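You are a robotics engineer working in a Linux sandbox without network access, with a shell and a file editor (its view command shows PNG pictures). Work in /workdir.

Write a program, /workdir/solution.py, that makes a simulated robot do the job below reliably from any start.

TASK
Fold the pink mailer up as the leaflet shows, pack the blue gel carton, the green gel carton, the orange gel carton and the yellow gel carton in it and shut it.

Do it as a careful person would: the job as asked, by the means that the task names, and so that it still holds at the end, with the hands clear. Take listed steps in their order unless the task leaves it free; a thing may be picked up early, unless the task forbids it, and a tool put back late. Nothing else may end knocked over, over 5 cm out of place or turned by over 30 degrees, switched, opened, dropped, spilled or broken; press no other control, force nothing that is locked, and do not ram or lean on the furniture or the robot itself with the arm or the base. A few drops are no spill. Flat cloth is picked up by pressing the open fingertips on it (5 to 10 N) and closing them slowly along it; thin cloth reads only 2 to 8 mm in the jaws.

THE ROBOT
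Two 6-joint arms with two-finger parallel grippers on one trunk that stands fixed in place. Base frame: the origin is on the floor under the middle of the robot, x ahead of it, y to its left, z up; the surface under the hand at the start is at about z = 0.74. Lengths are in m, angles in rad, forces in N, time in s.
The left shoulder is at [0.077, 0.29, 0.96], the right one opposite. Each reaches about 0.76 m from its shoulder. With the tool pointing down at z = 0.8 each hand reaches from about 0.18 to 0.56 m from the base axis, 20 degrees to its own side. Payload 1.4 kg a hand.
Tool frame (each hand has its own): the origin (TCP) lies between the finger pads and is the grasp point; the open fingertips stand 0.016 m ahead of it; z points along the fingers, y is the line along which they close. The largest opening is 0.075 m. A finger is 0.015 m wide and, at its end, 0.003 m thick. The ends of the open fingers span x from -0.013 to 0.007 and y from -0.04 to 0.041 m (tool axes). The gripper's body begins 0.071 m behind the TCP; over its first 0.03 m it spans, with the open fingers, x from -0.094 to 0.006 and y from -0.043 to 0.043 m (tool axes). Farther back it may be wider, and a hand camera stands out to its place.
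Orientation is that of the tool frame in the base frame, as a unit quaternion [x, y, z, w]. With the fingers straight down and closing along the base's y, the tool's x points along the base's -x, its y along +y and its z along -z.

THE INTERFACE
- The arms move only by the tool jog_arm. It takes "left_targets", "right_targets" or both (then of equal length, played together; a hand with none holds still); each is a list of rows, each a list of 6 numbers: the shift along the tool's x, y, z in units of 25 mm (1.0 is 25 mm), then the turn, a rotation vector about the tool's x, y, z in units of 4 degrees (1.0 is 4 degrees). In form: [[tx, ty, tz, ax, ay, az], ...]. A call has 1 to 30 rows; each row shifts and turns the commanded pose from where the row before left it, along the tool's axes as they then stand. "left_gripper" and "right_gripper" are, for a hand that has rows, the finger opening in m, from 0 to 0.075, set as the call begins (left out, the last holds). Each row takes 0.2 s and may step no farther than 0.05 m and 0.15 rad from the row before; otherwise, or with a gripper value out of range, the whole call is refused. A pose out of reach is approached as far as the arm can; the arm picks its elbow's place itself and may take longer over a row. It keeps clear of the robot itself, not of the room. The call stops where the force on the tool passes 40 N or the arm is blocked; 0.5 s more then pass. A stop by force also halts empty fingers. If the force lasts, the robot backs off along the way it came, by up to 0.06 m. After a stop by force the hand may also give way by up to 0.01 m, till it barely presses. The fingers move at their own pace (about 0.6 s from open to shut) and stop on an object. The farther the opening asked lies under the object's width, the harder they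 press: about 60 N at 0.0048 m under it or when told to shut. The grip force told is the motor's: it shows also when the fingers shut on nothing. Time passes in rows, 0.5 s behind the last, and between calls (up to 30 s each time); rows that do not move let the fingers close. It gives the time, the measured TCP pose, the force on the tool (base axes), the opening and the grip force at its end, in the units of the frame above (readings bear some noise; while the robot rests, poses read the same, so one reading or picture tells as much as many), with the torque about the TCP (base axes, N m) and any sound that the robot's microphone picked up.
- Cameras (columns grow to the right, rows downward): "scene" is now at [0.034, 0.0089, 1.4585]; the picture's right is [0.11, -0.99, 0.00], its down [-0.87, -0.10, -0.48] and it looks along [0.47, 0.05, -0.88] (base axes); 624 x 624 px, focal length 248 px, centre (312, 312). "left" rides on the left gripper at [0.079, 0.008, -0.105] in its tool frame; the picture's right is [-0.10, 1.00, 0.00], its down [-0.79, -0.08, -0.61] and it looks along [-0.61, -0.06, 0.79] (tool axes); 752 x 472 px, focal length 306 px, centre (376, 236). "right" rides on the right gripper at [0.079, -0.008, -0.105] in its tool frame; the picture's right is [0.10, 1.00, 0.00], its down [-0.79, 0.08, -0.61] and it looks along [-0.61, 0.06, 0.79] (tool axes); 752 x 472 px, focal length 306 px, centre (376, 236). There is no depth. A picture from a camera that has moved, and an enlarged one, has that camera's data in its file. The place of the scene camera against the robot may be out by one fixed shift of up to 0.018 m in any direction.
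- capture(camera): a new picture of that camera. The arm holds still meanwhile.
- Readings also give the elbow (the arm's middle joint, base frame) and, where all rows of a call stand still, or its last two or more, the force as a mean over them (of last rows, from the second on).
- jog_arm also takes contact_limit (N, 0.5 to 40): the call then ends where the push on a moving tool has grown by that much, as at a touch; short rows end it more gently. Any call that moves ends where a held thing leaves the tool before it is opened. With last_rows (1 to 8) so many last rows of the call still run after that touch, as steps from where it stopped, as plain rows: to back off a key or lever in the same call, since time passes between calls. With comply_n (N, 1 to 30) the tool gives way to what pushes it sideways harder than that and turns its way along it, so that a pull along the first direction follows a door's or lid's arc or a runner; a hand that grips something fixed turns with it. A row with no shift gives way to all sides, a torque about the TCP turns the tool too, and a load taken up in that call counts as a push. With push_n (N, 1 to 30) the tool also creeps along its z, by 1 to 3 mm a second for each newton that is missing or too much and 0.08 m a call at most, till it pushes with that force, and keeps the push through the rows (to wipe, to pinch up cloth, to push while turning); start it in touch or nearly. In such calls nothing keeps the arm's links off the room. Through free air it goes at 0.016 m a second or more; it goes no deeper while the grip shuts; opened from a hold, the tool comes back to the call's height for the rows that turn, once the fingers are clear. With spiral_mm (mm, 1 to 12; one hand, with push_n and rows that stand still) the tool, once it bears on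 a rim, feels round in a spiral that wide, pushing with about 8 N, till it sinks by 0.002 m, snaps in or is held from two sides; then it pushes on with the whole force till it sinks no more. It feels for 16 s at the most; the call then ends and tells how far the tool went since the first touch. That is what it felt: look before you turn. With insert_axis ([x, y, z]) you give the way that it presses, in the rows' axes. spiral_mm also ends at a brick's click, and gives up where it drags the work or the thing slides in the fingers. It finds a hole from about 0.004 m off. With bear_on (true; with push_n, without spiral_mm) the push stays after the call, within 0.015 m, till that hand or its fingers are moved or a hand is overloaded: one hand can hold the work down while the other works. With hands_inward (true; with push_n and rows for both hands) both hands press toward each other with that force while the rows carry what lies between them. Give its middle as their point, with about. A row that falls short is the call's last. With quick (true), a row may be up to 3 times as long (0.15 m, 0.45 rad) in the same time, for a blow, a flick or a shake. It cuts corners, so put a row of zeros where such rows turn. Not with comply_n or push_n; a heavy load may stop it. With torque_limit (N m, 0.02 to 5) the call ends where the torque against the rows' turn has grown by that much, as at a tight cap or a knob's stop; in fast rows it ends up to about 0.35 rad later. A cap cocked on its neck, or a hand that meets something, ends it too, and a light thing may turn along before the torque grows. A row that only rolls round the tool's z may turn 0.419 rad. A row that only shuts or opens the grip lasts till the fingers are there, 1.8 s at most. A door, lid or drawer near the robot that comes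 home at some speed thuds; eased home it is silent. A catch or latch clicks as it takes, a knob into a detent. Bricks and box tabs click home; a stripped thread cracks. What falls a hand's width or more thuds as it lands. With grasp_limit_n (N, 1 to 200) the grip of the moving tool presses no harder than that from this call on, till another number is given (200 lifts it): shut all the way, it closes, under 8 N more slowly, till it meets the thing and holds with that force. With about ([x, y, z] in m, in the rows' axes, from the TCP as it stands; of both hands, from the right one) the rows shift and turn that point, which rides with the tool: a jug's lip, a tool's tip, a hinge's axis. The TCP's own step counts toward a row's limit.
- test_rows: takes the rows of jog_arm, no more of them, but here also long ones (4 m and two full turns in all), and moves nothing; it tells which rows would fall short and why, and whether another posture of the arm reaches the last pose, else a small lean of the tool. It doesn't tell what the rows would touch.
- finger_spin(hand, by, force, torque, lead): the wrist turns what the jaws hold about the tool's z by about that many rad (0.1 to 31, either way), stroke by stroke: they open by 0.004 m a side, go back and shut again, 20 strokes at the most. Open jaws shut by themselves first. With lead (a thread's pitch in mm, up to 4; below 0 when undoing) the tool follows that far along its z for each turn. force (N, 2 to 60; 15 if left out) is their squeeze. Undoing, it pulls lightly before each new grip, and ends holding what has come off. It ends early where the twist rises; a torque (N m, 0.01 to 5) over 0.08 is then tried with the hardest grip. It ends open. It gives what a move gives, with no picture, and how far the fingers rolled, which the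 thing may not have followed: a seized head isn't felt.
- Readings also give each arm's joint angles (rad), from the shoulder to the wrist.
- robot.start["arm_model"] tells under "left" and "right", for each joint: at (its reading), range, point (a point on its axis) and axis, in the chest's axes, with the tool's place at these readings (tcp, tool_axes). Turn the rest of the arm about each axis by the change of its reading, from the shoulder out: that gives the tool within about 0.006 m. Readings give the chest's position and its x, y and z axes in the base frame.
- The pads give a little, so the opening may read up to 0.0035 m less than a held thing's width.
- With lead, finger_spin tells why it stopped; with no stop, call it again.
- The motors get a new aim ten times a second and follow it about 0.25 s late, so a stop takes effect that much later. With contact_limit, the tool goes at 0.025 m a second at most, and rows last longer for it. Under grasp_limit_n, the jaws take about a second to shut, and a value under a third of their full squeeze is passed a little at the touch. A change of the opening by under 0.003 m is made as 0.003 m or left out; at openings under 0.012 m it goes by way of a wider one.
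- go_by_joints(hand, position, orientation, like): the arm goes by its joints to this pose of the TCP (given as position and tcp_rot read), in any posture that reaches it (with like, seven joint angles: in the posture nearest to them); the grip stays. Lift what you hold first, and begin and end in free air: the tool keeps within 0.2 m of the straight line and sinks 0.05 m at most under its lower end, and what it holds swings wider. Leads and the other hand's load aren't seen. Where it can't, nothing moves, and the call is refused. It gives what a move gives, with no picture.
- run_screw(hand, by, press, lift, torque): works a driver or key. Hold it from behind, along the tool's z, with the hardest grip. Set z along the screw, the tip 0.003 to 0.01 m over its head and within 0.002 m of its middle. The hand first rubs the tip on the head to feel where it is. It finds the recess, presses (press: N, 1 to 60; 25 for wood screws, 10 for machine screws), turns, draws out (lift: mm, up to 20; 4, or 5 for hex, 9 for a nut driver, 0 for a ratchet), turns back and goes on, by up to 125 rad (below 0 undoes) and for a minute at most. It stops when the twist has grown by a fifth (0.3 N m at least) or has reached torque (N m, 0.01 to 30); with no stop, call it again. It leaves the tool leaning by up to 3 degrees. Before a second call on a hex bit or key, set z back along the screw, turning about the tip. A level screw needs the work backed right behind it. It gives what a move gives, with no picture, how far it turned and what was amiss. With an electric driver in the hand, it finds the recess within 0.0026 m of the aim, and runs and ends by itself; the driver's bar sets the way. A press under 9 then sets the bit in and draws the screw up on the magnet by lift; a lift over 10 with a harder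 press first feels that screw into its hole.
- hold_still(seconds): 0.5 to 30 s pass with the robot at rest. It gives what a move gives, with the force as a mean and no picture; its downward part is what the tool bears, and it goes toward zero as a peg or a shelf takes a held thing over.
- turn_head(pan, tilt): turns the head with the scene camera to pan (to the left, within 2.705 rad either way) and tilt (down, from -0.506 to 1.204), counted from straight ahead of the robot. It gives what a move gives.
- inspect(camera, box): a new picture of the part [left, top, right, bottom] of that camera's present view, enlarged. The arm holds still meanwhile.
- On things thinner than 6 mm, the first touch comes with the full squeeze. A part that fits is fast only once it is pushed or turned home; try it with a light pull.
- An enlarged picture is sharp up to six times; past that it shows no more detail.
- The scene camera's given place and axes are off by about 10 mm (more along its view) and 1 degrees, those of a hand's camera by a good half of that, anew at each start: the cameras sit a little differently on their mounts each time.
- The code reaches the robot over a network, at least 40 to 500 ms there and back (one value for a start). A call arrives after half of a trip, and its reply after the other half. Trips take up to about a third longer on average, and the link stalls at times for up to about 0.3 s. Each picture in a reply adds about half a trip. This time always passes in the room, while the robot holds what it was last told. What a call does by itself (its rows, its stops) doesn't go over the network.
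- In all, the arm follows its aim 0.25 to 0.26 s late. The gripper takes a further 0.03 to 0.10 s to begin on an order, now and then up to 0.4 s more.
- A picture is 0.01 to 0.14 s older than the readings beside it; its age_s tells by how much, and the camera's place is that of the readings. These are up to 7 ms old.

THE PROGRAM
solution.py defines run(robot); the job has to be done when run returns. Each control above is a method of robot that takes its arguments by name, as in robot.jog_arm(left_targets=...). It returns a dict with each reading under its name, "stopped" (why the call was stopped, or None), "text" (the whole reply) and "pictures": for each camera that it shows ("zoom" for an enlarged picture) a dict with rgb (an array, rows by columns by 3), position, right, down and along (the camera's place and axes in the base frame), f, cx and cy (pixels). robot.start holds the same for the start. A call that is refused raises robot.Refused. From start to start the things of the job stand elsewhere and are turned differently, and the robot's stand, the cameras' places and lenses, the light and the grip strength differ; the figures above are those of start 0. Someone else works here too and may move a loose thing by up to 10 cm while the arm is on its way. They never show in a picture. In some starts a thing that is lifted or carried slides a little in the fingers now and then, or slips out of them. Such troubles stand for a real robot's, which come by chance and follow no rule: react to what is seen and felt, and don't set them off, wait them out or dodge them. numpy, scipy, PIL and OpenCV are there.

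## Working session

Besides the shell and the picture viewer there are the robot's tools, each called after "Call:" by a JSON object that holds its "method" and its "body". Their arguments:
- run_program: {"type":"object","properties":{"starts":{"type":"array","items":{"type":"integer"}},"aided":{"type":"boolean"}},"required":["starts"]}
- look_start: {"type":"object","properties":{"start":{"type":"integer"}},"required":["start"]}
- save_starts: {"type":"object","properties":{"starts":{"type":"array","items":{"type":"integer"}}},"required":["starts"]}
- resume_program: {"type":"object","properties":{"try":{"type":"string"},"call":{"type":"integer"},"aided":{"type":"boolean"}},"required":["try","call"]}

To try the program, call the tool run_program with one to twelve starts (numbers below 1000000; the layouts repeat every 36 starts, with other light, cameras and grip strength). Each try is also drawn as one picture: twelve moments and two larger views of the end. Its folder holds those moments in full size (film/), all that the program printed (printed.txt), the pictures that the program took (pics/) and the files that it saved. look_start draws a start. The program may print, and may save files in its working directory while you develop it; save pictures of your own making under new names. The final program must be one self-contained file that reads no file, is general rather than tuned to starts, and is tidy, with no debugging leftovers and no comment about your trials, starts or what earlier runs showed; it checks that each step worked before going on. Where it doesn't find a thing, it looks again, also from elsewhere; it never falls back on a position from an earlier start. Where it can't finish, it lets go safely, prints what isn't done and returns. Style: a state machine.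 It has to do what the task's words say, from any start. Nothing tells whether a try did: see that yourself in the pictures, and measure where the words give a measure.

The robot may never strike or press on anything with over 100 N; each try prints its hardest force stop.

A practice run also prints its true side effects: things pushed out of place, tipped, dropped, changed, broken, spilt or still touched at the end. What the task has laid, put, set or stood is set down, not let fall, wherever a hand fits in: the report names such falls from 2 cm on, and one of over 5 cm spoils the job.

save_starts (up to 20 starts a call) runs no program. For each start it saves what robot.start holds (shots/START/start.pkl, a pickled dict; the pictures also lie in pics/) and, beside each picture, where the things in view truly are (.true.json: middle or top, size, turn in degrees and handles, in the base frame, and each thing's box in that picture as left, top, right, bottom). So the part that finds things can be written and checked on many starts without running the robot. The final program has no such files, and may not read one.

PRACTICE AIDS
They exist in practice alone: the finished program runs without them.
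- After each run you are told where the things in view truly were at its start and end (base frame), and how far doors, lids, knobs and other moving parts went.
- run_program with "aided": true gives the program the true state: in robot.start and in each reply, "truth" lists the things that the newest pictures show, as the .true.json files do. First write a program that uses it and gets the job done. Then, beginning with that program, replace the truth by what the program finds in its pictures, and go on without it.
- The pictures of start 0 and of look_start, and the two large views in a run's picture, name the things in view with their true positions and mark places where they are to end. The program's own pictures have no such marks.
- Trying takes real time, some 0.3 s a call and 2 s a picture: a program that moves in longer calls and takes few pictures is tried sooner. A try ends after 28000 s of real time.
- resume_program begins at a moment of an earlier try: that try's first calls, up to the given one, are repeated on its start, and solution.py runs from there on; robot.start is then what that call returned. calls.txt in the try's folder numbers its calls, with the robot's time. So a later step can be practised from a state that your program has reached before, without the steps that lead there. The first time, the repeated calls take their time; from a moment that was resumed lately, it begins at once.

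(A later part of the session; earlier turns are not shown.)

```bash
cd /workdir; cat src/00_head.py src/20_card.py src/30_world.py
```

```text
"""Fold the pink mailer, pack the four gel cartons and shut it.

Lengths are in mm and angles in rad, unless a name or comment says otherwise.
"""
import cv2
import numpy as np
from scipy.ndimage import gaussian_filter1d, map_coordinates, minimum_filter1d
from scipy.optimize import least_squares
from scipy.spatial.transform import Rotation

DEG = np.pi / 180
TABLE = 740.0
UP = np.array([0.0, 0.0, 1.0])


class Trouble(Exception):
    """A step could not be planned or did not work."""


def turn(vector):
    """Rotation matrices of rotation vectors."""
    vector = np.asarray(vector, float)
    return Rotation.from_rotvec(vector.reshape(-1, 3)).as_matrix().reshape(vector.shape + (3,))


def turn_vector(matrix):
    """Rotation vectors of rotation matrices."""
    return Rotation.from_matrix(matrix.reshape(-1, 3, 3)).as_rotvec().reshape(matrix.shape[:-1])


def about(axis, angle):
    """Rotation matrices about the x (0), y (1) or z (2) axis."""
    angle = np.asarray(angle, float)
    i, j = (axis + 1) % 3, (axis + 2) % 3
    matrix = np.zeros(angle.shape + (3, 3))
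    matrix[..., axis, axis] = 1
    matrix[..., i, i] = matrix[..., j, j] = np.cos(angle)
    matrix[..., j, i] = np.sin(angle)
    matrix[..., i, j] = -np.sin(angle)
    return matrix


def unit(vector):
    vector = np.asarray(vector, float)
    return vector / (np.linalg.norm(vector, axis=-1, keepdims=True) + 1e-12)


def tool_axes(z, x):
    """Tool orientation with the fingers along z and the x axis as near to x as can be."""
    z, x = unit(z), np.asarray(x, float)
    x = unit(x - z * (x * z).sum(-1, keepdims=True))
    return np.stack([x, np.cross(z, x), np.broadcast_to(z, x.shape)], -1)


def apply(matrix, vector):
    return np.einsum('...ij,...j->...i', matrix, vector)
# ---------------------------------------------------------------- the mailer
# Its own frame: u to the right, v from the front wall toward the lid, w up from the middle of the board.

BOARD = 2.8
HALF_DEPTH, HALF_WIDTH, WALL = 66.5, 108.3, 63.0
EAR_AT, WING_AT, LID_AT, TUCK_AT, LID_DEPTH = 105.0, 96.6, 129.5, 258.5, 129.0
EAR_SHAPE = [(105, 69.8), (163.5, 69.8), (167.2, 73.3), (167.2, 111.8), (142.2, 125.1), (105, 127.8)]
WING_SHAPE = [(96.6, 131.8), (106.1, 133.8), (115.5, 138.9), (124.8, 147.3), (134.1, 158.4), (143.3, 174.2),
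              (150.6, 187.2), (150.6, 233.5), (96.6, 251.9)]
TUCK_SHAPE = [(92.4, 258.5), (92.4, 293), (90, 303.5), (83, 311.5), (71, 315)]
SIDES = {1: 'right', -1: 'left'}


class Panel:
    """A rigid part of the blank: its outline when flat and the crease that joins it to its parent."""

    def __init__(self, parent, hinge, outward, outline):
        self.parent = parent
        self.hinge = np.array([*hinge, 0.0])
        self.outward = np.array([*outward, 0.0])
        self.axis = np.cross(self.outward, UP)
        outline = np.array(outline, float)
        edges = np.roll(outline, -1, 0) - outline
        if (outline[:, 0] * edges[:, 1] - outline[:, 1] * edges[:, 0]).sum() < 0:
            outline = outline[::-1]
            edges = np.roll(outline, -1, 0) - outline
        self.outline = np.c_[outline, np.zeros(len(outline))]
        self.normals = unit(np.c_[edges[:, 1], -edges[:, 0], np.zeros(len(outline))])
        self.offsets = (self.normals * self.outline).sum(1)
        self.middle = self.outline.mean(0)
        self.radius = np.linalg.norm(self.outline - self.middle, axis=1).max()


def make_panels():
    def rectangle(u0, u1, v0, v1):
        return [(u0, v0), (u1, v0), (u1, v1), (u0, v1)]

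    panels = {
        'base': Panel(None, (0, 0), (0, 1), rectangle(-HALF_WIDTH, HALF_WIDTH, -HALF_DEPTH, HALF_DEPTH)),
        'front': Panel('base', (0, -HALF_DEPTH), (0, -1), rectangle(-EAR_AT, EAR_AT, -LID_AT, -HALF_DEPTH)),
        'back': Panel('base', (0, HALF_DEPTH), (0, 1), rectangle(-EAR_AT, EAR_AT, HALF_DEPTH, LID_AT)),
        'lid': Panel('back', (0, LID_AT), (0, 1), rectangle(-WING_AT, WING_AT, LID_AT, TUCK_AT)),
        'tuck': Panel('lid', (0, TUCK_AT), (0, 1), TUCK_SHAPE + [(-u, v) for u, v in TUCK_SHAPE[::-1]])}
    for side, name in SIDES.items():
        for part, parent, at, shape in (
                ('front ear', 'front', EAR_AT, [(u, -v) for u, v in EAR_SHAPE]),
                ('back ear', 'back', EAR_AT, EAR_SHAPE),
                ('outer', 'base', HALF_WIDTH, rectangle(HALF_WIDTH, 171.3, -68, 68)),
                ('top', name + ' outer', 171.3, rectangle(171.3, 178.1, -64.4, 64.4)),
                ('inner', name + ' top', 178.1, [(178.1, -64.3), (238.9, -60.8), (238.9, 60.8), (178.1, 64.3)]),
                ('wing', 'lid', WING_AT, WING_SHAPE)):
            panels[f'{name} {part}'] = Panel(parent, (side * at, 0), (side, 0), [(side * u, v) for u, v in shape])
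    return panels


PANELS = make_panels()


class Mailer:
    """Where the mailer lies and how far each crease is folded."""

    def __init__(self, place, axes, angles=None):
        self.place, self.axes = np.array(place, float), axes
        self.angles = {**dict.fromkeys(PANELS, 0.0), **(angles or {})}
        self.frames = {'base': (self.place, axes)}
        for name, panel in PANELS.items():
            if panel.parent:
                origin, parent_axes = self.frames[panel.parent]
                own_axes = parent_axes @ about(int(panel.axis[0] == 0), panel.axis.sum() * self.angles[name])
                self.frames[name] = origin + (parent_axes - own_axes) @ panel.hinge, own_axes

    @classmethod
    def lying(cls, x, y, heading, angles=None):
        return cls((x, y, TABLE + BOARD / 2), about(2, heading), angles)

    @property
    def heading(self):
        return np.arctan2(self.axes[1, 0], self.axes[0, 0])

    def folded(self, angles):
        return Mailer(self.place, self.axes, {**self.angles, **angles})

    def point(self, name, flat):
        """Where points of a panel, given as on the flat blank, are now."""
        origin, axes = self.frames[name]
        return origin + np.asarray(flat, float) @ axes.T

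    def way(self, name, flat):
        return np.asarray(flat, float) @ self.frames[name][1].T

    def distance(self, name, points):
        """Distance of points from a panel's surface."""
        panel, (origin, axes) = PANELS[name], self.frames[name]
        normals = np.vstack([panel.normals, UP]) @ axes.T
        offsets = np.append(panel.offsets, 0) + normals @ origin
        values = normals.astype(points.dtype) @ points.T - offsets[:, None].astype(points.dtype)
        return np.hypot(np.maximum(values[:-1].max(0), 0), values[-1]) - BOARD / 2
# ---------------------------------------------------------------- room for the arms
# An arm is a set of balls; the fingers, which have to work close to the card, get many small ones.

WANTED_ROOM, LEAST_ROOM = 12.0, 5.0


def finger_balls():
    balls = []
    for z, thickness, count in ((14.5, 3, 3), (11, 3.5, 3), (7, 4.3, 3), (2, 5, 4), (-4, 6.2, 4), (-11, 7.7, 4),
                                (-19, 9.8, 4), (-28, 12.5, 4), (-39, 16, 4), (-52, 21, 4), (-63, 22, 4)):
        back = max(-7 - 1.04 * (16 - z), -92)
        for x in np.linspace(7 - thickness / 2, back + thickness / 2 + 1.5, count):
            balls.append((x, thickness / 2, z, thickness / 2))
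    return np.array(balls)


FINE_FINGER = finger_balls()
ROUGH_FINGER = np.array([(0, 2, 10, 8), (-8, 3, -8, 15), (-10, 7, -36, 19), (-42, 7, -36, 17), (-10, 11, -60, 19),
                         (-45, 11, -60, 19), (-76, 11, -60, 17)], float)
PALM = np.array([(x, y, -86, 16) for x in (-78, -55, -32, -10) for y in (-28, 0, 28)]
                + [(-44, 0, -114, 31), (-44, 0, -140, 31), (-44, 0, -168, 37), (86, 0, -118, 23)]
                + [(x, 0, -126, 12) for x in (0, 20, 40, 60)], float)
# The link, how far along it, how far above it, and the radius.
LINKS = np.array([(0, 0.35, 0, 45), (0, 0.6, 0, 45), (0, 0.82, 0, 48), (1, 0.0, 0, 55), (1, 0.0, 55, 50), (1, 0.25, 30, 55),
                  (1, 0.45, 25, 40), (1, 0.62, 15, 38), (1, 0.8, 8, 36), (2, 0.0, 0, 40), (2, 0.5, 0, 38),
                  (2, 0.1, 35, 38), (2, 0.5, 62, 37), (2, 1.0, 48, 33), (2, 1.0, 72, 37)])


def hand_balls(gap, finger=ROUGH_FINGER):
    """The hand's balls in the tool frame (x, y, z, radius), the fingers' first."""
    finger = finger + (0, gap / 2, 0, 0)
    return np.vstack([finger, finger * (1, -1, 1, 1), PALM])


def placed(balls, tcp, axes):
    middles = tcp[..., None, :] + balls[:, :3] @ np.swapaxes(axes, -1, -2)
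    return np.concatenate([middles, np.broadcast_to(balls[:, 3:], middles.shape[:-1] + (1,))], -1).astype('f4')


def link_balls(joints):
    joints, link = np.stack(joints, -2), LINKS[:, 0].astype(int)
    spans = np.diff(joints, axis=-2)
    above = unit(np.cross(spans, np.cross(spans[..., :1, :], spans[..., 1:2, :])))
    middles = joints[..., link, :] + LINKS[:, 1:2] * spans[..., link, :] + LINKS[:, 2:3] * above[..., link, :]
    return np.concatenate([middles, np.broadcast_to(LINKS[:, 3:], middles.shape[:-1] + (1,))], -1).astype('f4')


def arm_balls(q, side, gap):
    joints, tcp, axes = arm_chain(q, side)
    return np.concatenate([placed(hand_balls(gap), tcp, axes), link_balls(joints)], -2)


def card_room(mailer, balls, wanted, names=PANELS):
    """Free distance of each ball from the named panels and the table, exact up to the wanted one."""
    points, radii = np.ascontiguousarray(balls[..., :3]).reshape(-1, 3), balls[..., 3].ravel()
    result = points[:, 2] - TABLE
    for name in names:
        origin, axes = mailer.frames[name]
        near = np.flatnonzero(abs(points @ axes[:, 2].astype('f4') - np.float32(origin @ axes[:, 2]))
                              < radii + (wanted + BOARD))
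        if len(near):
            result[near] = np.minimum(result[near], mailer.distance(name, points[near]))
    return (result - radii).reshape(balls.shape[:-1])


def hand_room(mailer, tcp, axes, gap, wanted, touch=False, held=()):
    """Least free distance of the hand from the card and the table; the fingers may meet the held panels.

    With touch, the distance of a finger's part counts the more, the nearer that part is to the tip.
    """
    balls = hand_balls(gap, FINE_FINGER)
    fingers = 2 * len(FINE_FINGER)
    room = card_room(mailer, placed(balls[fingers:], tcp, axes), wanted).min(-1)
    free = room > 0
    finger_room = card_room(mailer, placed(balls[:fingers], tcp[free], axes[free]), wanted, PANELS.keys() - set(held))
    if touch:
        share = np.clip((np.linalg.norm(balls[:fingers, ::2] - TIP[::2], axis=1) - 8) / 75, 0, 1)
        least, enough = -1.3 + share * (LEAST_ROOM + 1.3), -0.8 + share * (WANTED_ROOM + 0.8)
        finger_room = LEAST_ROOM + (finger_room - least) * (WANTED_ROOM - LEAST_ROOM) / (enough - least)
    room[free] = np.minimum(room[free], finger_room.min(-1))
    return np.minimum(room, wanted)


def ball_room(balls, others, wanted):
    """Free distance of each ball from a set of other balls, exact up to the wanted one."""
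    flat = balls.reshape(-1, 4)
    low, high = (others[:, :3] - others[:, 3:]).min(0), (others[:, :3] + others[:, 3:]).max(0)
    near = np.flatnonzero(np.maximum(low - flat[:, :3], flat[:, :3] - high).max(1) < flat[:, 3] + wanted)
    result = np.full(len(flat), 1e3, 'f4')
    centre = others[0, :3]
    far = others[:, :3] - centre
    for part in np.array_split(near, 1 + len(near) * len(others) // 1000000):
        own = flat[part, :3] - centre
        squares = (own ** 2).sum(1)[:, None] + (far ** 2).sum(1) - 2 * own @ far.T
        result[part] = (np.sqrt(np.maximum(squares, 0)) - others[:, 3]).min(1, initial=1e3) - flat[part, 3]
    return result.reshape(balls.shape[:-1])


class Block:
    """An upright box that the arms keep away from."""

    def __init__(self, middle, size, heading=0.0):
        self.middle, self.half = np.array(middle, 'f4'), np.array(size, 'f4') / 2
        self.axes = about(2, heading).astype('f4')

    def room(self, balls):
        beyond = abs((balls[..., :3] - self.middle) @ self.axes) - self.half
        outside = np.maximum(beyond, 0)
        return np.sqrt(np.einsum('...i,...i', outside, outside)) - balls[..., 3]


TRUNK = [Block((30, 0, 820), (270, 860, 160)), Block((0, 0, 1200), (90, 90, 700)),
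         Block((60, 300, 940), (110, 110, 140)), Block((60, -300, 940), (110, 110, 140))]
ARM_GAP = 14.0


class Scene:
    """All that one arm has to keep clear of."""

    def __init__(self, mailer, blocks=(), other=None, load=None):
        self.mailer, self.blocks, self.other, self.load = mailer, list(blocks), other, load

    def outer_room(self, q, side, gap, wanted):
        """Least free distance from all but the card and the table."""
        balls = arm_balls(q, side, gap)
        room = np.min([block.room(balls[:, :-len(LINKS)]).min(1) for block in TRUNK], axis=0)
        for block in self.blocks:
            room = np.minimum(room, block.room(balls).min(1))
        if self.other is not None:
            room = np.minimum(room, ball_room(balls, self.other, wanted + ARM_GAP).min(1) - ARM_GAP)
        return room

    def room(self, q, side, gap, wanted):
        """Least free distance of the arm and its load in each posture of q, up to the wanted one."""
        joints, tcp, axes = arm_chain(q, side)
        rest = link_balls(joints)
        room = np.minimum(self.outer_room(q, side, gap, wanted), hand_room(self.mailer, tcp, axes, gap, wanted))
        if self.load is not None:
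            load = placed(self.load, tcp, axes)
            rest = np.concatenate([rest, load], 1)
            room = np.min([room] + [block.room(load).min(1) for block in TRUNK + self.blocks], axis=0)
        return np.minimum(room, card_room(self.mailer, rest, wanted).min(1))


JOINT_REACH = np.array([450.0, 500.0, 400.0, 260.0, 190.0, 90.0])


def joint_line(a, b, step=8.0):
    """Postures from a (left out) to b, so close that no part of the arm moves much over step between two."""
    count = int(np.linalg.norm((b - a) * JOINT_REACH) / step) + 1
    return a + (b - a) * np.arange(1, count + 1)[:, None] / count


def find_path(scene, side, gap, start, goal, room=20.0):
    """Corner postures of a free path between two postures (two trees grown toward each other, then shortened)."""
    ends = np.array([start, goal])
    end_room = scene.room(ends, side, gap, room)

    def free_part(a, b):
        line = joint_line(a, b)
        away = np.linalg.norm((line[:, None] - ends) * JOINT_REACH, axis=-1)
        needed = np.minimum(end_room - 1.5 + 0.1 * away, room - 0.01).min(1)
        blocked = np.flatnonzero(scene.room(line, side, gap, room) < needed)
        return (line, True) if not len(blocked) else (line[:blocked[0]], False)

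    def trace(tree, index):
        return [] if index < 0 else trace(tree, tree[1][index]) + [tree[0][index]]

    def grow(tree, target, limit):
        spans = np.linalg.norm((np.array(tree[0]) - target) * JOINT_REACH, axis=1)
        near = int(spans.argmin())
        share = min(1.0, limit / max(spans[near], 1e-6))
        line, whole = free_part(tree[0][near], tree[0][near] + share * (target - tree[0][near]))
        if len(line):
            tree[0].append(line[-1] if whole else line[len(line) // 2])
            tree[1].append(near)
        return len(line) > 0, whole and share == 1.0

    if free_part(start, goal)[1]:
        return [start, goal]
    random = np.random.default_rng(0)
    trees = ([start], [-1]), ([goal], [-1])
    for attempt in range(3000):
        tree, other = trees[attempt % 2], trees[1 - attempt % 2]
        centre = start + random.random() * (goal - start) if random.random() < 0.6 else tree[0][0]
        spread = random.choice([40, 100, 250]) / np.maximum(JOINT_REACH, 200)
        target = np.clip(centre + spread * random.normal(size=6), JOINT_LOW + 0.03, JOINT_HIGH - 0.03)
        if grow(tree, target, 150)[0] and grow(other, tree[0][-1], 1e9)[1]:
            break
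    else:
        raise Trouble('no free path for the arm')
    path = trace(trees[0], len(trees[0][0]) - 1) + trace(trees[1], len(trees[1][0]) - 1)[-2::-1]
    for _ in range(40):
        if len(path) < 3:
            break
        i, j = sorted(random.choice(len(path) - 1, 2, replace=False))
        a, b = (path[k] + random.random() * (path[k + 1] - path[k]) for k in (i, j))
        if free_part(a, b)[1]:
            path = path[:i + 1] + [a, b] + path[j + 1:]
    return path
```

```bash
cd /workdir; cat src/10_kin.py src/35_tracks.py src/40_motion.py
```

```text
# ---------------------------------------------------------------- arm kinematics

UPPER_ARM, FOREARM, WRIST_LINK, SHOULDER_OUT, ELBOW_ZERO = 264.0, 252.2, 73.7, 20.0, 0.2402
WRIST_TO_TCP = np.array([44.0, 0.0, 166.6])
JOINT_LOW = np.array([-2.5, -1.536, 0.42, -1.536, -1.536, -2.059])
JOINT_HIGH = np.array([2.5, 2.059, 3.054, 1.536, 1.536, 2.059])
STIFFNESS = np.array([80.0, 80.0, 80.0, 10.0, 10.0, 10.0]) * 1000
TIP = np.array([0.0, 0.0, 16.0])


def arm_base(side):
    return np.array([60.0, 300.0 * side, 960.0])


def arm_chain(q, side):
    """Shoulder, elbow, the two wrist joints, the TCP and the tool axes at joint angles q."""
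    swing, shoulder, elbow, bend, yaw, roll = np.moveaxis(np.asarray(q, float), -1, 0)
    pitch = shoulder + elbow + bend
    out = np.stack([np.cos(swing), np.sin(swing), 0 * swing], -1)
    points = [arm_base(side) + SHOULDER_OUT * out]
    for length, angle in ((UPPER_ARM, shoulder), (FOREARM, shoulder + elbow - ELBOW_ZERO), (WRIST_LINK, pitch)):
        points.append(points[-1] + length * (np.sin(angle)[..., None] * out + np.cos(angle)[..., None] * UP))
    axes = about(2, swing) @ about(1, pitch) @ about(0, -yaw) @ about(2, roll)
    return points, points[-1] + axes @ WRIST_TO_TCP, axes


def tool_pose(q, side):
    return arm_chain(q, side)[1:]


def joints_for(tcp, axes, side):
    """Joint angles that give a tool pose; nan where it is out of reach."""
    wrist = tcp - axes @ WRIST_TO_TCP - arm_base(side)
    swing = np.arctan2(wrist[..., 1], wrist[..., 0])
    local = about(2, -swing) @ axes
    pitch = np.arctan2(local[..., 0, 2], local[..., 2, 2]) % (2 * np.pi)
    yaw = np.arcsin(np.clip(local[..., 1, 2], -1, 1))
    roll = np.arctan2(local[..., 1, 0], local[..., 1, 1])
    out = np.hypot(wrist[..., 0], wrist[..., 1]) - SHOULDER_OUT - WRIST_LINK * np.sin(pitch)
    up = wrist[..., 2] - WRIST_LINK * np.cos(pitch)
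    cosine = (out ** 2 + up ** 2 - UPPER_ARM ** 2 - FOREARM ** 2) / (2 * UPPER_ARM * FOREARM)
    fold = np.where(abs(cosine) <= 1, np.arccos(np.clip(cosine, -1, 1)), np.nan)
    shoulder = np.arctan2(out, up) - np.arctan2(FOREARM * np.sin(fold), UPPER_ARM + FOREARM * np.cos(fold))
    elbow = fold + ELBOW_ZERO
    return np.stack([swing, shoulder, elbow, pitch - shoulder - elbow, yaw, roll], -1)


def spot_rates(q, side, spot):
    """How a spot of the tool moves with each joint (one row for each joint)."""
    tcp, axes = tool_pose(q[..., None, :] + 1e-5 * np.eye(7, 6), side)
    places = tcp + apply(axes, spot)
    return (places[..., :6, :] - places[..., 6:, :]) / 1e-5


def joint_room(q):
    """How far the nearest joint is from its end; negative where q is not feasible."""
    return np.nan_to_num(np.minimum(q - JOINT_LOW, JOINT_HIGH - q).min(-1), nan=-1.0)


def gravity_load(q):
    """Rough torque (N m) that the arm's weight puts on each joint."""
    def energy(angles):
        (_, elbow, bend, wrist), _, axes = arm_chain(angles, 1)
        hand = wrist + axes @ np.array([8.0, 0.0, 75.0])
        return 9.81e-3 * (1.15 * elbow + 0.5 * bend + 0.8 * wrist + 0.7 * hand)[..., 2]
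    q = np.asarray(q, float)[..., None, :]
    step = 1e-4 * np.eye(6)
    return (energy(q + step) - energy(q - step)) / 2e-4
# ---------------------------------------------------------------- tracks
# A track is a row of stations in the mailer's frame. Each station offers the same number of tool poses (ways); the
# planner picks one way for each station, changing between neighbouring ways only.

WANTED_JOINT_ROOM, LEAST_JOINT_ROOM, MOST_STRAIN = 0.3, 0.07, 0.16


def tool_grid():
    """Orientations of a tool that points down or aslant, and for each its neighbours."""
    ways = []
    for tilt in np.arange(0, 73, 12) * DEG:
        for heading in np.linspace(0, 2 * np.pi, max(1, round(28 * np.sin(tilt))), endpoint=False):
            lean = turn(tilt * np.array([np.cos(heading), np.sin(heading), 0]))
            ways.append(lean @ about(2, np.arange(20) * np.pi / 10) @ about(1, np.pi))
    ways = np.concatenate(ways)
    quaternions = Rotation.from_matrix(ways).as_quat().astype('f4')
    nearness = abs(quaternions @ quaternions.T)
    neighbours = np.argsort(-nearness, axis=1)[:, :13]
    apart = 2 * np.arccos(np.minimum(np.take_along_axis(nearness, neighbours, 1), 1))
    return ways, neighbours, 3 * apart ** 2


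GRID, GRID_NEIGHBOURS, GRID_STEP_COST = tool_grid()


def at_origin(angles):
    return Mailer.lying(0, 0, 0, angles)


def shortfall(value, wanted, least):
    """0 from the wanted value up, 1 at the least one and infinite below it."""
    return np.where(value >= least, (np.maximum(wanted - value, 0) / (wanted - least)) ** 2, np.inf)


class Station:
    """Tool poses to choose from, the mailer's shape meanwhile and the force that the fingertips are to exert."""

    def __init__(self, mailer, tips, axes, gap=0.0, touch=True, held=(), force=None, cost=0.0, spot=TIP):
        self.mailer, self.gap, self.touch, self.force = mailer, gap, touch, force
        self.axes, self.spot = axes, np.broadcast_to(spot, (len(axes), 3))
        self.tcp = tips - axes @ TIP
        self.cost = cost + np.zeros(len(axes))
        self.allow_for([mailer], held)

    def allow_for(self, shapes, held=()):
        """Add what it costs that the hand comes near the card in any of some shapes."""
        ways = np.flatnonzero(np.isfinite(self.cost))
        room = [hand_room(shape, self.tcp[ways], self.axes[ways], self.gap, WANTED_ROOM, self.touch, held) for shape in shapes]
        self.cost[ways] += shortfall(np.min(room, axis=0), WANTED_ROOM, LEAST_ROOM)


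class Plan:
    """One arm's way along a track."""

    def __init__(self, track, side, ways, q, cost):
        self.track, self.side, self.ways, self.q, self.cost = track, side, ways, q, cost

    def balls(self):
        return np.concatenate([arm_balls(q, self.side, station.gap) for q, station in zip(self.q, self.track.stations)])


class Track:
    def __init__(self, stations, neighbours=None, step_cost=None, **facts):
        count = len(stations[0].tcp)
        self.stations, self.facts = stations, facts
        self.neighbours = np.arange(count)[:, None] if neighbours is None else neighbours
        self.step_cost = np.zeros(self.neighbours.shape) if step_cost is None else step_cost
        self.cost = self.pruned(np.array([station.cost for station in stations]))

    def pruned(self, cost):
        """The costs, with the ways ruled out that no chain through all stations uses."""
        for order in (range(len(cost)), range(len(cost) - 1, -1, -1)):
            for before, now in zip(order, order[1:]):
                cost[now][np.isinf(cost[before][self.neighbours]).all(1)] = np.inf
        return cost

    def solve(self, mailer, side, blocks=(), other=None):
        """The cheapest plan for one arm with the mailer where it lies (or, from a list, at each station), or None."""
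        cost, postures = self.cost.copy(), np.zeros(self.cost.shape + (6,))
        mailers = mailer if isinstance(mailer, list) else [mailer] * len(cost)
        for k, (station, mailer) in enumerate(zip(self.stations, mailers)):
            ways = np.flatnonzero(np.isfinite(cost[k] + (cost[k - 1][self.neighbours].min(1) if k else 0)))
            postures[k, ways] = joints_for(station.tcp[ways] @ mailer.axes.T + mailer.place * (1, 1, 0),
                                           mailer.axes @ station.axes[ways], side)
            cost[k] += shortfall(joint_room(postures[k]), WANTED_JOINT_ROOM, LEAST_JOINT_ROOM)
            if np.isinf(cost[k]).all():
                return None
        cost = self.pruned(cost)
        checked = np.zeros(cost.shape, bool)
        for breadth in (0.3, 1.0, 3.0, np.inf):
            through, ways = self.cheapest(cost)
            if ways is None or checked[np.arange(len(ways)), ways].all():
                break
            for k, station in enumerate(self.stations):
                new = np.flatnonzero(~checked[k] & (through[k] < through[k].min() + breadth))
                if len(new):
                    cost[k, new] += self.arm_cost(station, new, Scene(mailers[k], blocks, other), side, postures[k, new])
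                    checked[k, new] = True
        through, ways = self.cheapest(cost)
        if ways is None:
            return None
        return Plan(self, side, ways, postures[np.arange(len(ways)), ways], through[0].min() / len(ways))

    @staticmethod
    def arm_cost(station, ways, scene, side, q):
        """What it costs that the arm comes near things, or that the command for a push comes near its limits."""
        shape = scene.mailer.folded(station.mailer.angles)
        room = np.minimum(scene.outer_room(q, side, station.gap, WANTED_ROOM),
                          card_room(shape, link_balls(arm_chain(q, side)[0]), WANTED_ROOM).min(1))
        cost = shortfall(room, WANTED_ROOM, LEAST_ROOM)
        if station.force is not None:
            command = q + spot_rates(q, side, station.spot[ways, None]) @ (shape.axes @ station.force) / STIFFNESS
            cost += shortfall(joint_room(command), 0.1, 0.04) + shortfall(-abs(command - q).max(1), -0.07, -MOST_STRAIN)
            cost += shortfall(Scene(None).outer_room(command, side, station.gap, WANTED_ROOM), WANTED_ROOM, LEAST_ROOM)
        return cost

    def cheapest(self, cost):
        """The cost of the best chain through each way of each station, and the best chain."""
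        ahead, behind = cost.copy(), cost.copy()
        for k in range(1, len(cost)):
            behind[k] += (behind[k - 1][self.neighbours] + self.step_cost).min(1)
            ahead[-1 - k] += (ahead[-k][self.neighbours] + self.step_cost).min(1)
        if np.isinf(ahead[0]).all():
            return None, None
        ways = [ahead[0].argmin()]
        for k in range(1, len(cost)):
            near = self.neighbours[ways[-1]]
            ways.append(near[(ahead[k][near] + self.step_cost[ways[-1]]).argmin()])
        return ahead + behind - np.where(np.isinf(cost), 0, cost), np.array(ways)


def solve_pair(work, hold, mailer, side, blocks):
    """Plans for a working arm and for the other arm, which holds the mailer down; None if they don't fit together."""
    first, holder = work.solve(mailer, side, blocks), hold.solve(mailer, -side, blocks)
    if not (first and holder):
        return None
    pairs = [(first, hold.solve(mailer, -side, blocks, first.balls()))]
    if not pairs[0][1] or pairs[0][1].cost > holder.cost + 0.3:
        pairs.append((work.solve(mailer, side, blocks, holder.balls()), holder))
    return min((pair for pair in pairs if all(pair)), key=lambda pair: pair[0].cost + pair[1].cost, default=None)
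# ---------------------------------------------------------------- moving the arms

NOMINAL_MOUNT = {1: ((79.0, 7.6, -105.2), (-28.45, -31.36, 91.84)), -1: ((79.0, -8.0, -104.2), (-30.55, -27.71, 81.17))}
FLEX_PER_NM = np.array([0, 0, 0, 0.6, 0.6, 0.6]) * DEG
MOST_BIAS = np.array([0.06, 0.06, 0.06, 0.12, 0.12, 0.08])
STICTION = np.array([0.26, 0.70, 0.44, 0.41, 0.44, 0.40]) * DEG


class Arm:
    """One arm. Postures are true joint angles: the readings corrected by what its camera has shown."""

    def __init__(self, name, side):
        self.name, self.side = name, side
        self.offsets = np.zeros(6)
        place, rotation = NOMINAL_MOUNT[side]
        self.mount = np.array(place), turn(np.array(rotation) * DEG)
        self.reading = self.command = self.aim = None
        self.gap = self.opening = 75.0
        self.lean, self.bias = np.zeros(6), np.zeros(6)
        self.adrift = True

    def read(self, reply):
        angles = reply[self.name + '_joint angles']
        self.reading = np.array([-self.side * angles[0], angles[1], angles[3], angles[4],
                                 self.side * (angles[5] - np.pi / 2), -self.side * angles[6]])
        self.gap = 1000 * reply[self.name + '_finger_gap']

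    def true(self, reading):
        return reading + self.offsets - FLEX_PER_NM * gravity_load(reading)

    def as_read(self, q):
        return q - self.offsets + FLEX_PER_NM * gravity_load(q)

    @property
    def q(self):
        return self.true(self.reading)

    @property
    def pose(self):
        return tool_pose(self.q, self.side)

    @property
    def lag(self):
        """From where the fingertips are to where they are meant to be."""
        tcp, axes = tool_pose(self.aim, self.side)
        return tcp + axes @ TIP - self.point()

    def point(self, spot=TIP):
        tcp, axes = self.pose
        return tcp + axes @ spot

    def posture(self, point, axes, spot=TIP):
        """The posture that brings a spot of the tool to a point."""
        return joints_for(point - apply(axes, spot), axes, self.side)

    def balls(self):
        return arm_balls(self.q, self.side, self.gap)

    def commands(self, path, force=None, spot=TIP):
        """Commands that take the soft, sticking joints along a path while a spot of the tool pushes with a force."""
        leans = []
        for step in np.diff(np.vstack([self.aim, path]), axis=0):
            self.lean = np.clip(self.lean + step / (0.08 * DEG), -1, 1)
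            leans.append(self.lean)
        self.aim = path[-1]
        commands = self.as_read(path) + STICTION * np.array(leans) + self.bias
        if force is not None:
            rates = spot_rates(path, self.side, np.reshape(spot, (-1, 1, 3)))
            commands = commands + apply(rates, np.asarray(force, float)) / STIFFNESS
        return commands

    def correct(self):
        """Push harder toward where the arm is meant to be, up to a limit."""
        error = self.aim - self.q
        self.bias = np.clip(self.bias + error - np.clip(error, -0.1 * DEG, 0.1 * DEG), -MOST_BIAS, MOST_BIAS)

    def rows_to(self, commands):
        """Rows of jog_arm that lead from the present command through the given ones."""
        places, axes = tool_pose(np.vstack([self.command, commands]), self.side)
        back = np.swapaxes(axes[:-1], 1, 2)
        return np.c_[apply(back, np.diff(places, axis=0)) / 25, turn_vector(back @ axes[1:]) / (4 * DEG)].tolist()


class Body:
    """Both arms and the link to the robot."""

    def __init__(self, robot):
        self.robot = robot
        self.arms = self.left, self.right = Arm('left', 1), Arm('right', -1)
        self.log = []
        self.take(robot.start)
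        for arm in self.arms:
            arm.command, arm.aim = arm.reading, arm.q

    def other(self, arm):
        return self.arms[arm is self.left]

    def take(self, reply):
        self.reply = reply
        for arm in self.arms:
            arm.read(reply)
            self.log.append((arm.name, arm.command, arm.reading, reply['t'], reply.get('stopped')))

    def anchor(self, arm, reading):
        """Give the arm an absolute command, so that the rows start from a known pose."""
        tcp, axes = tool_pose(reading, arm.side)
        arm.command, arm.adrift = reading, False
        self.take(self.robot.go_by_joints(hand=arm.name, position=(tcp / 1000).tolist(),
                                          orientation=Rotation.from_matrix(axes).as_quat().tolist()))
        arm.aim = arm.true(reading)

    def move(self, arm, path, force=None, spot=TIP, **options):
        self.send({arm: arm.commands(np.atleast_2d(path), force, spot)}, **options)

    def wait(self, seconds):
        self.take(self.robot.hold_still(seconds=seconds))

    def settle(self, arm, tolerance=0.7):
        """Nudge a free arm until its readings are where it is meant to be."""
        for _ in range(4):
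            error = arm.aim - arm.q
            if np.linalg.norm(error * JOINT_REACH) < 1.5 * tolerance:
                break
            wrong = abs(error * JOINT_REACH) > tolerance / 2
            lean = np.where(wrong, np.sign(error), arm.lean)
            step = wrong * error + 0.85 * STICTION * (lean - arm.lean)
            arm.lean = lean
            self.send({arm: np.array([arm.command + step] * 2)})

    def send(self, commands, **options):
        """Play joint commands (one a row) for one or both arms."""
        count = max(map(len, commands.values()))
        commands = {arm: rows[np.minimum(np.arange(count), len(rows) - 1)] for arm, rows in commands.items()}
        sizes = np.max([np.linalg.norm(np.reshape(arm.rows_to(rows), (-1, 2, 3)), axis=2).max(1)
                        for arm, rows in commands.items()], axis=0)
        clock = np.r_[0, np.cumsum(np.floor(sizes / 1.8) + 1)]
        ticks = np.arange(1, clock[-1] + 1)
        commands = {arm: np.stack([np.interp(ticks, clock, column) for column in np.vstack([arm.command, rows]).T], 1)
                    for arm, rows in commands.items()}
        for first in range(0, len(ticks), 30):
            call = dict(options)
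            for arm, rows in commands.items():
                part = rows[first:first + 30]
                call[arm.name + '_targets'] = arm.rows_to(part)
                call[arm.name + '_gripper'] = arm.opening / 1000
                arm.command = part[-1]
            self.take(self.robot.jog_arm(**call))
            if self.reply['stopped'] or 'short by' in self.reply['text']:
                for arm in commands:
                    arm.command, arm.aim, arm.adrift = arm.reading, arm.q, True
                raise Trouble(f"the arm was stopped: {self.reply['stopped'] or self.reply['text']}")


def timed(path, scene, side, gap):
    """Postures along a path, one for each row; the rows are the shorter, the nearer the arm is to something."""
    fine = np.vstack([path[0]] + [joint_line(a, b, 5.0) for a, b in zip(path, path[1:])])
    step = np.clip(0.5 * minimum_filter1d(scene.room(fine[1:], side, gap, 80.0), 15), 9.0, 40.0)
    places, axes = tool_pose(fine, side)
    turns = np.linalg.norm(turn_vector(np.swapaxes(axes[:-1], 1, 2) @ axes[1:]), axis=1)
    cost = np.maximum(np.linalg.norm(np.diff(places, axis=0), axis=1) / step, turns / np.minimum(0.11, step / 150))
    clock = np.r_[0, np.cumsum(cost + 1e-9)]
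    ticks = np.linspace(0, clock[-1], int(clock[-1]) + 2)[1:]
    return np.stack([np.interp(ticks, clock, column) for column in fine.T], 1)


def straight(corners, side, step, turn_step=3 * DEG):
    """Postures, one for each row, that take the fingertips along straight lines through some postures.

    Also gives for each how many corners lie behind it.
    """
    tcp, axes = tool_pose(np.asarray(corners), side)
    tips, turns = tcp + axes @ TIP, turn_vector(np.swapaxes(axes[:-1], 1, 2) @ axes[1:])
    rows = np.maximum(np.linalg.norm(np.diff(tips, axis=0), axis=1) / step, np.linalg.norm(turns, axis=1) / turn_step)
    clock = np.r_[0, np.cumsum(rows + 1e-6)]
    progress = np.interp(np.linspace(0, clock[-1], int(clock[-1]) + 2)[1:], clock, np.arange(len(tips)))
    k = np.minimum(progress.astype(int), len(turns) - 1)
    share = (progress - k)[:, None]
    axes = axes[k] @ turn(turns[k] * share)
    path = joints_for(tips[k] + share * (tips[k + 1] - tips[k]) - axes @ TIP, axes, side)
    return np.where(np.isnan(path), np.asarray(corners)[k + 1], path), progress


def between(values, progress):
    values = np.asarray(values, float)
    return np.stack([np.interp(progress, np.arange(len(values)), column) for column in values.T], -1)
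```

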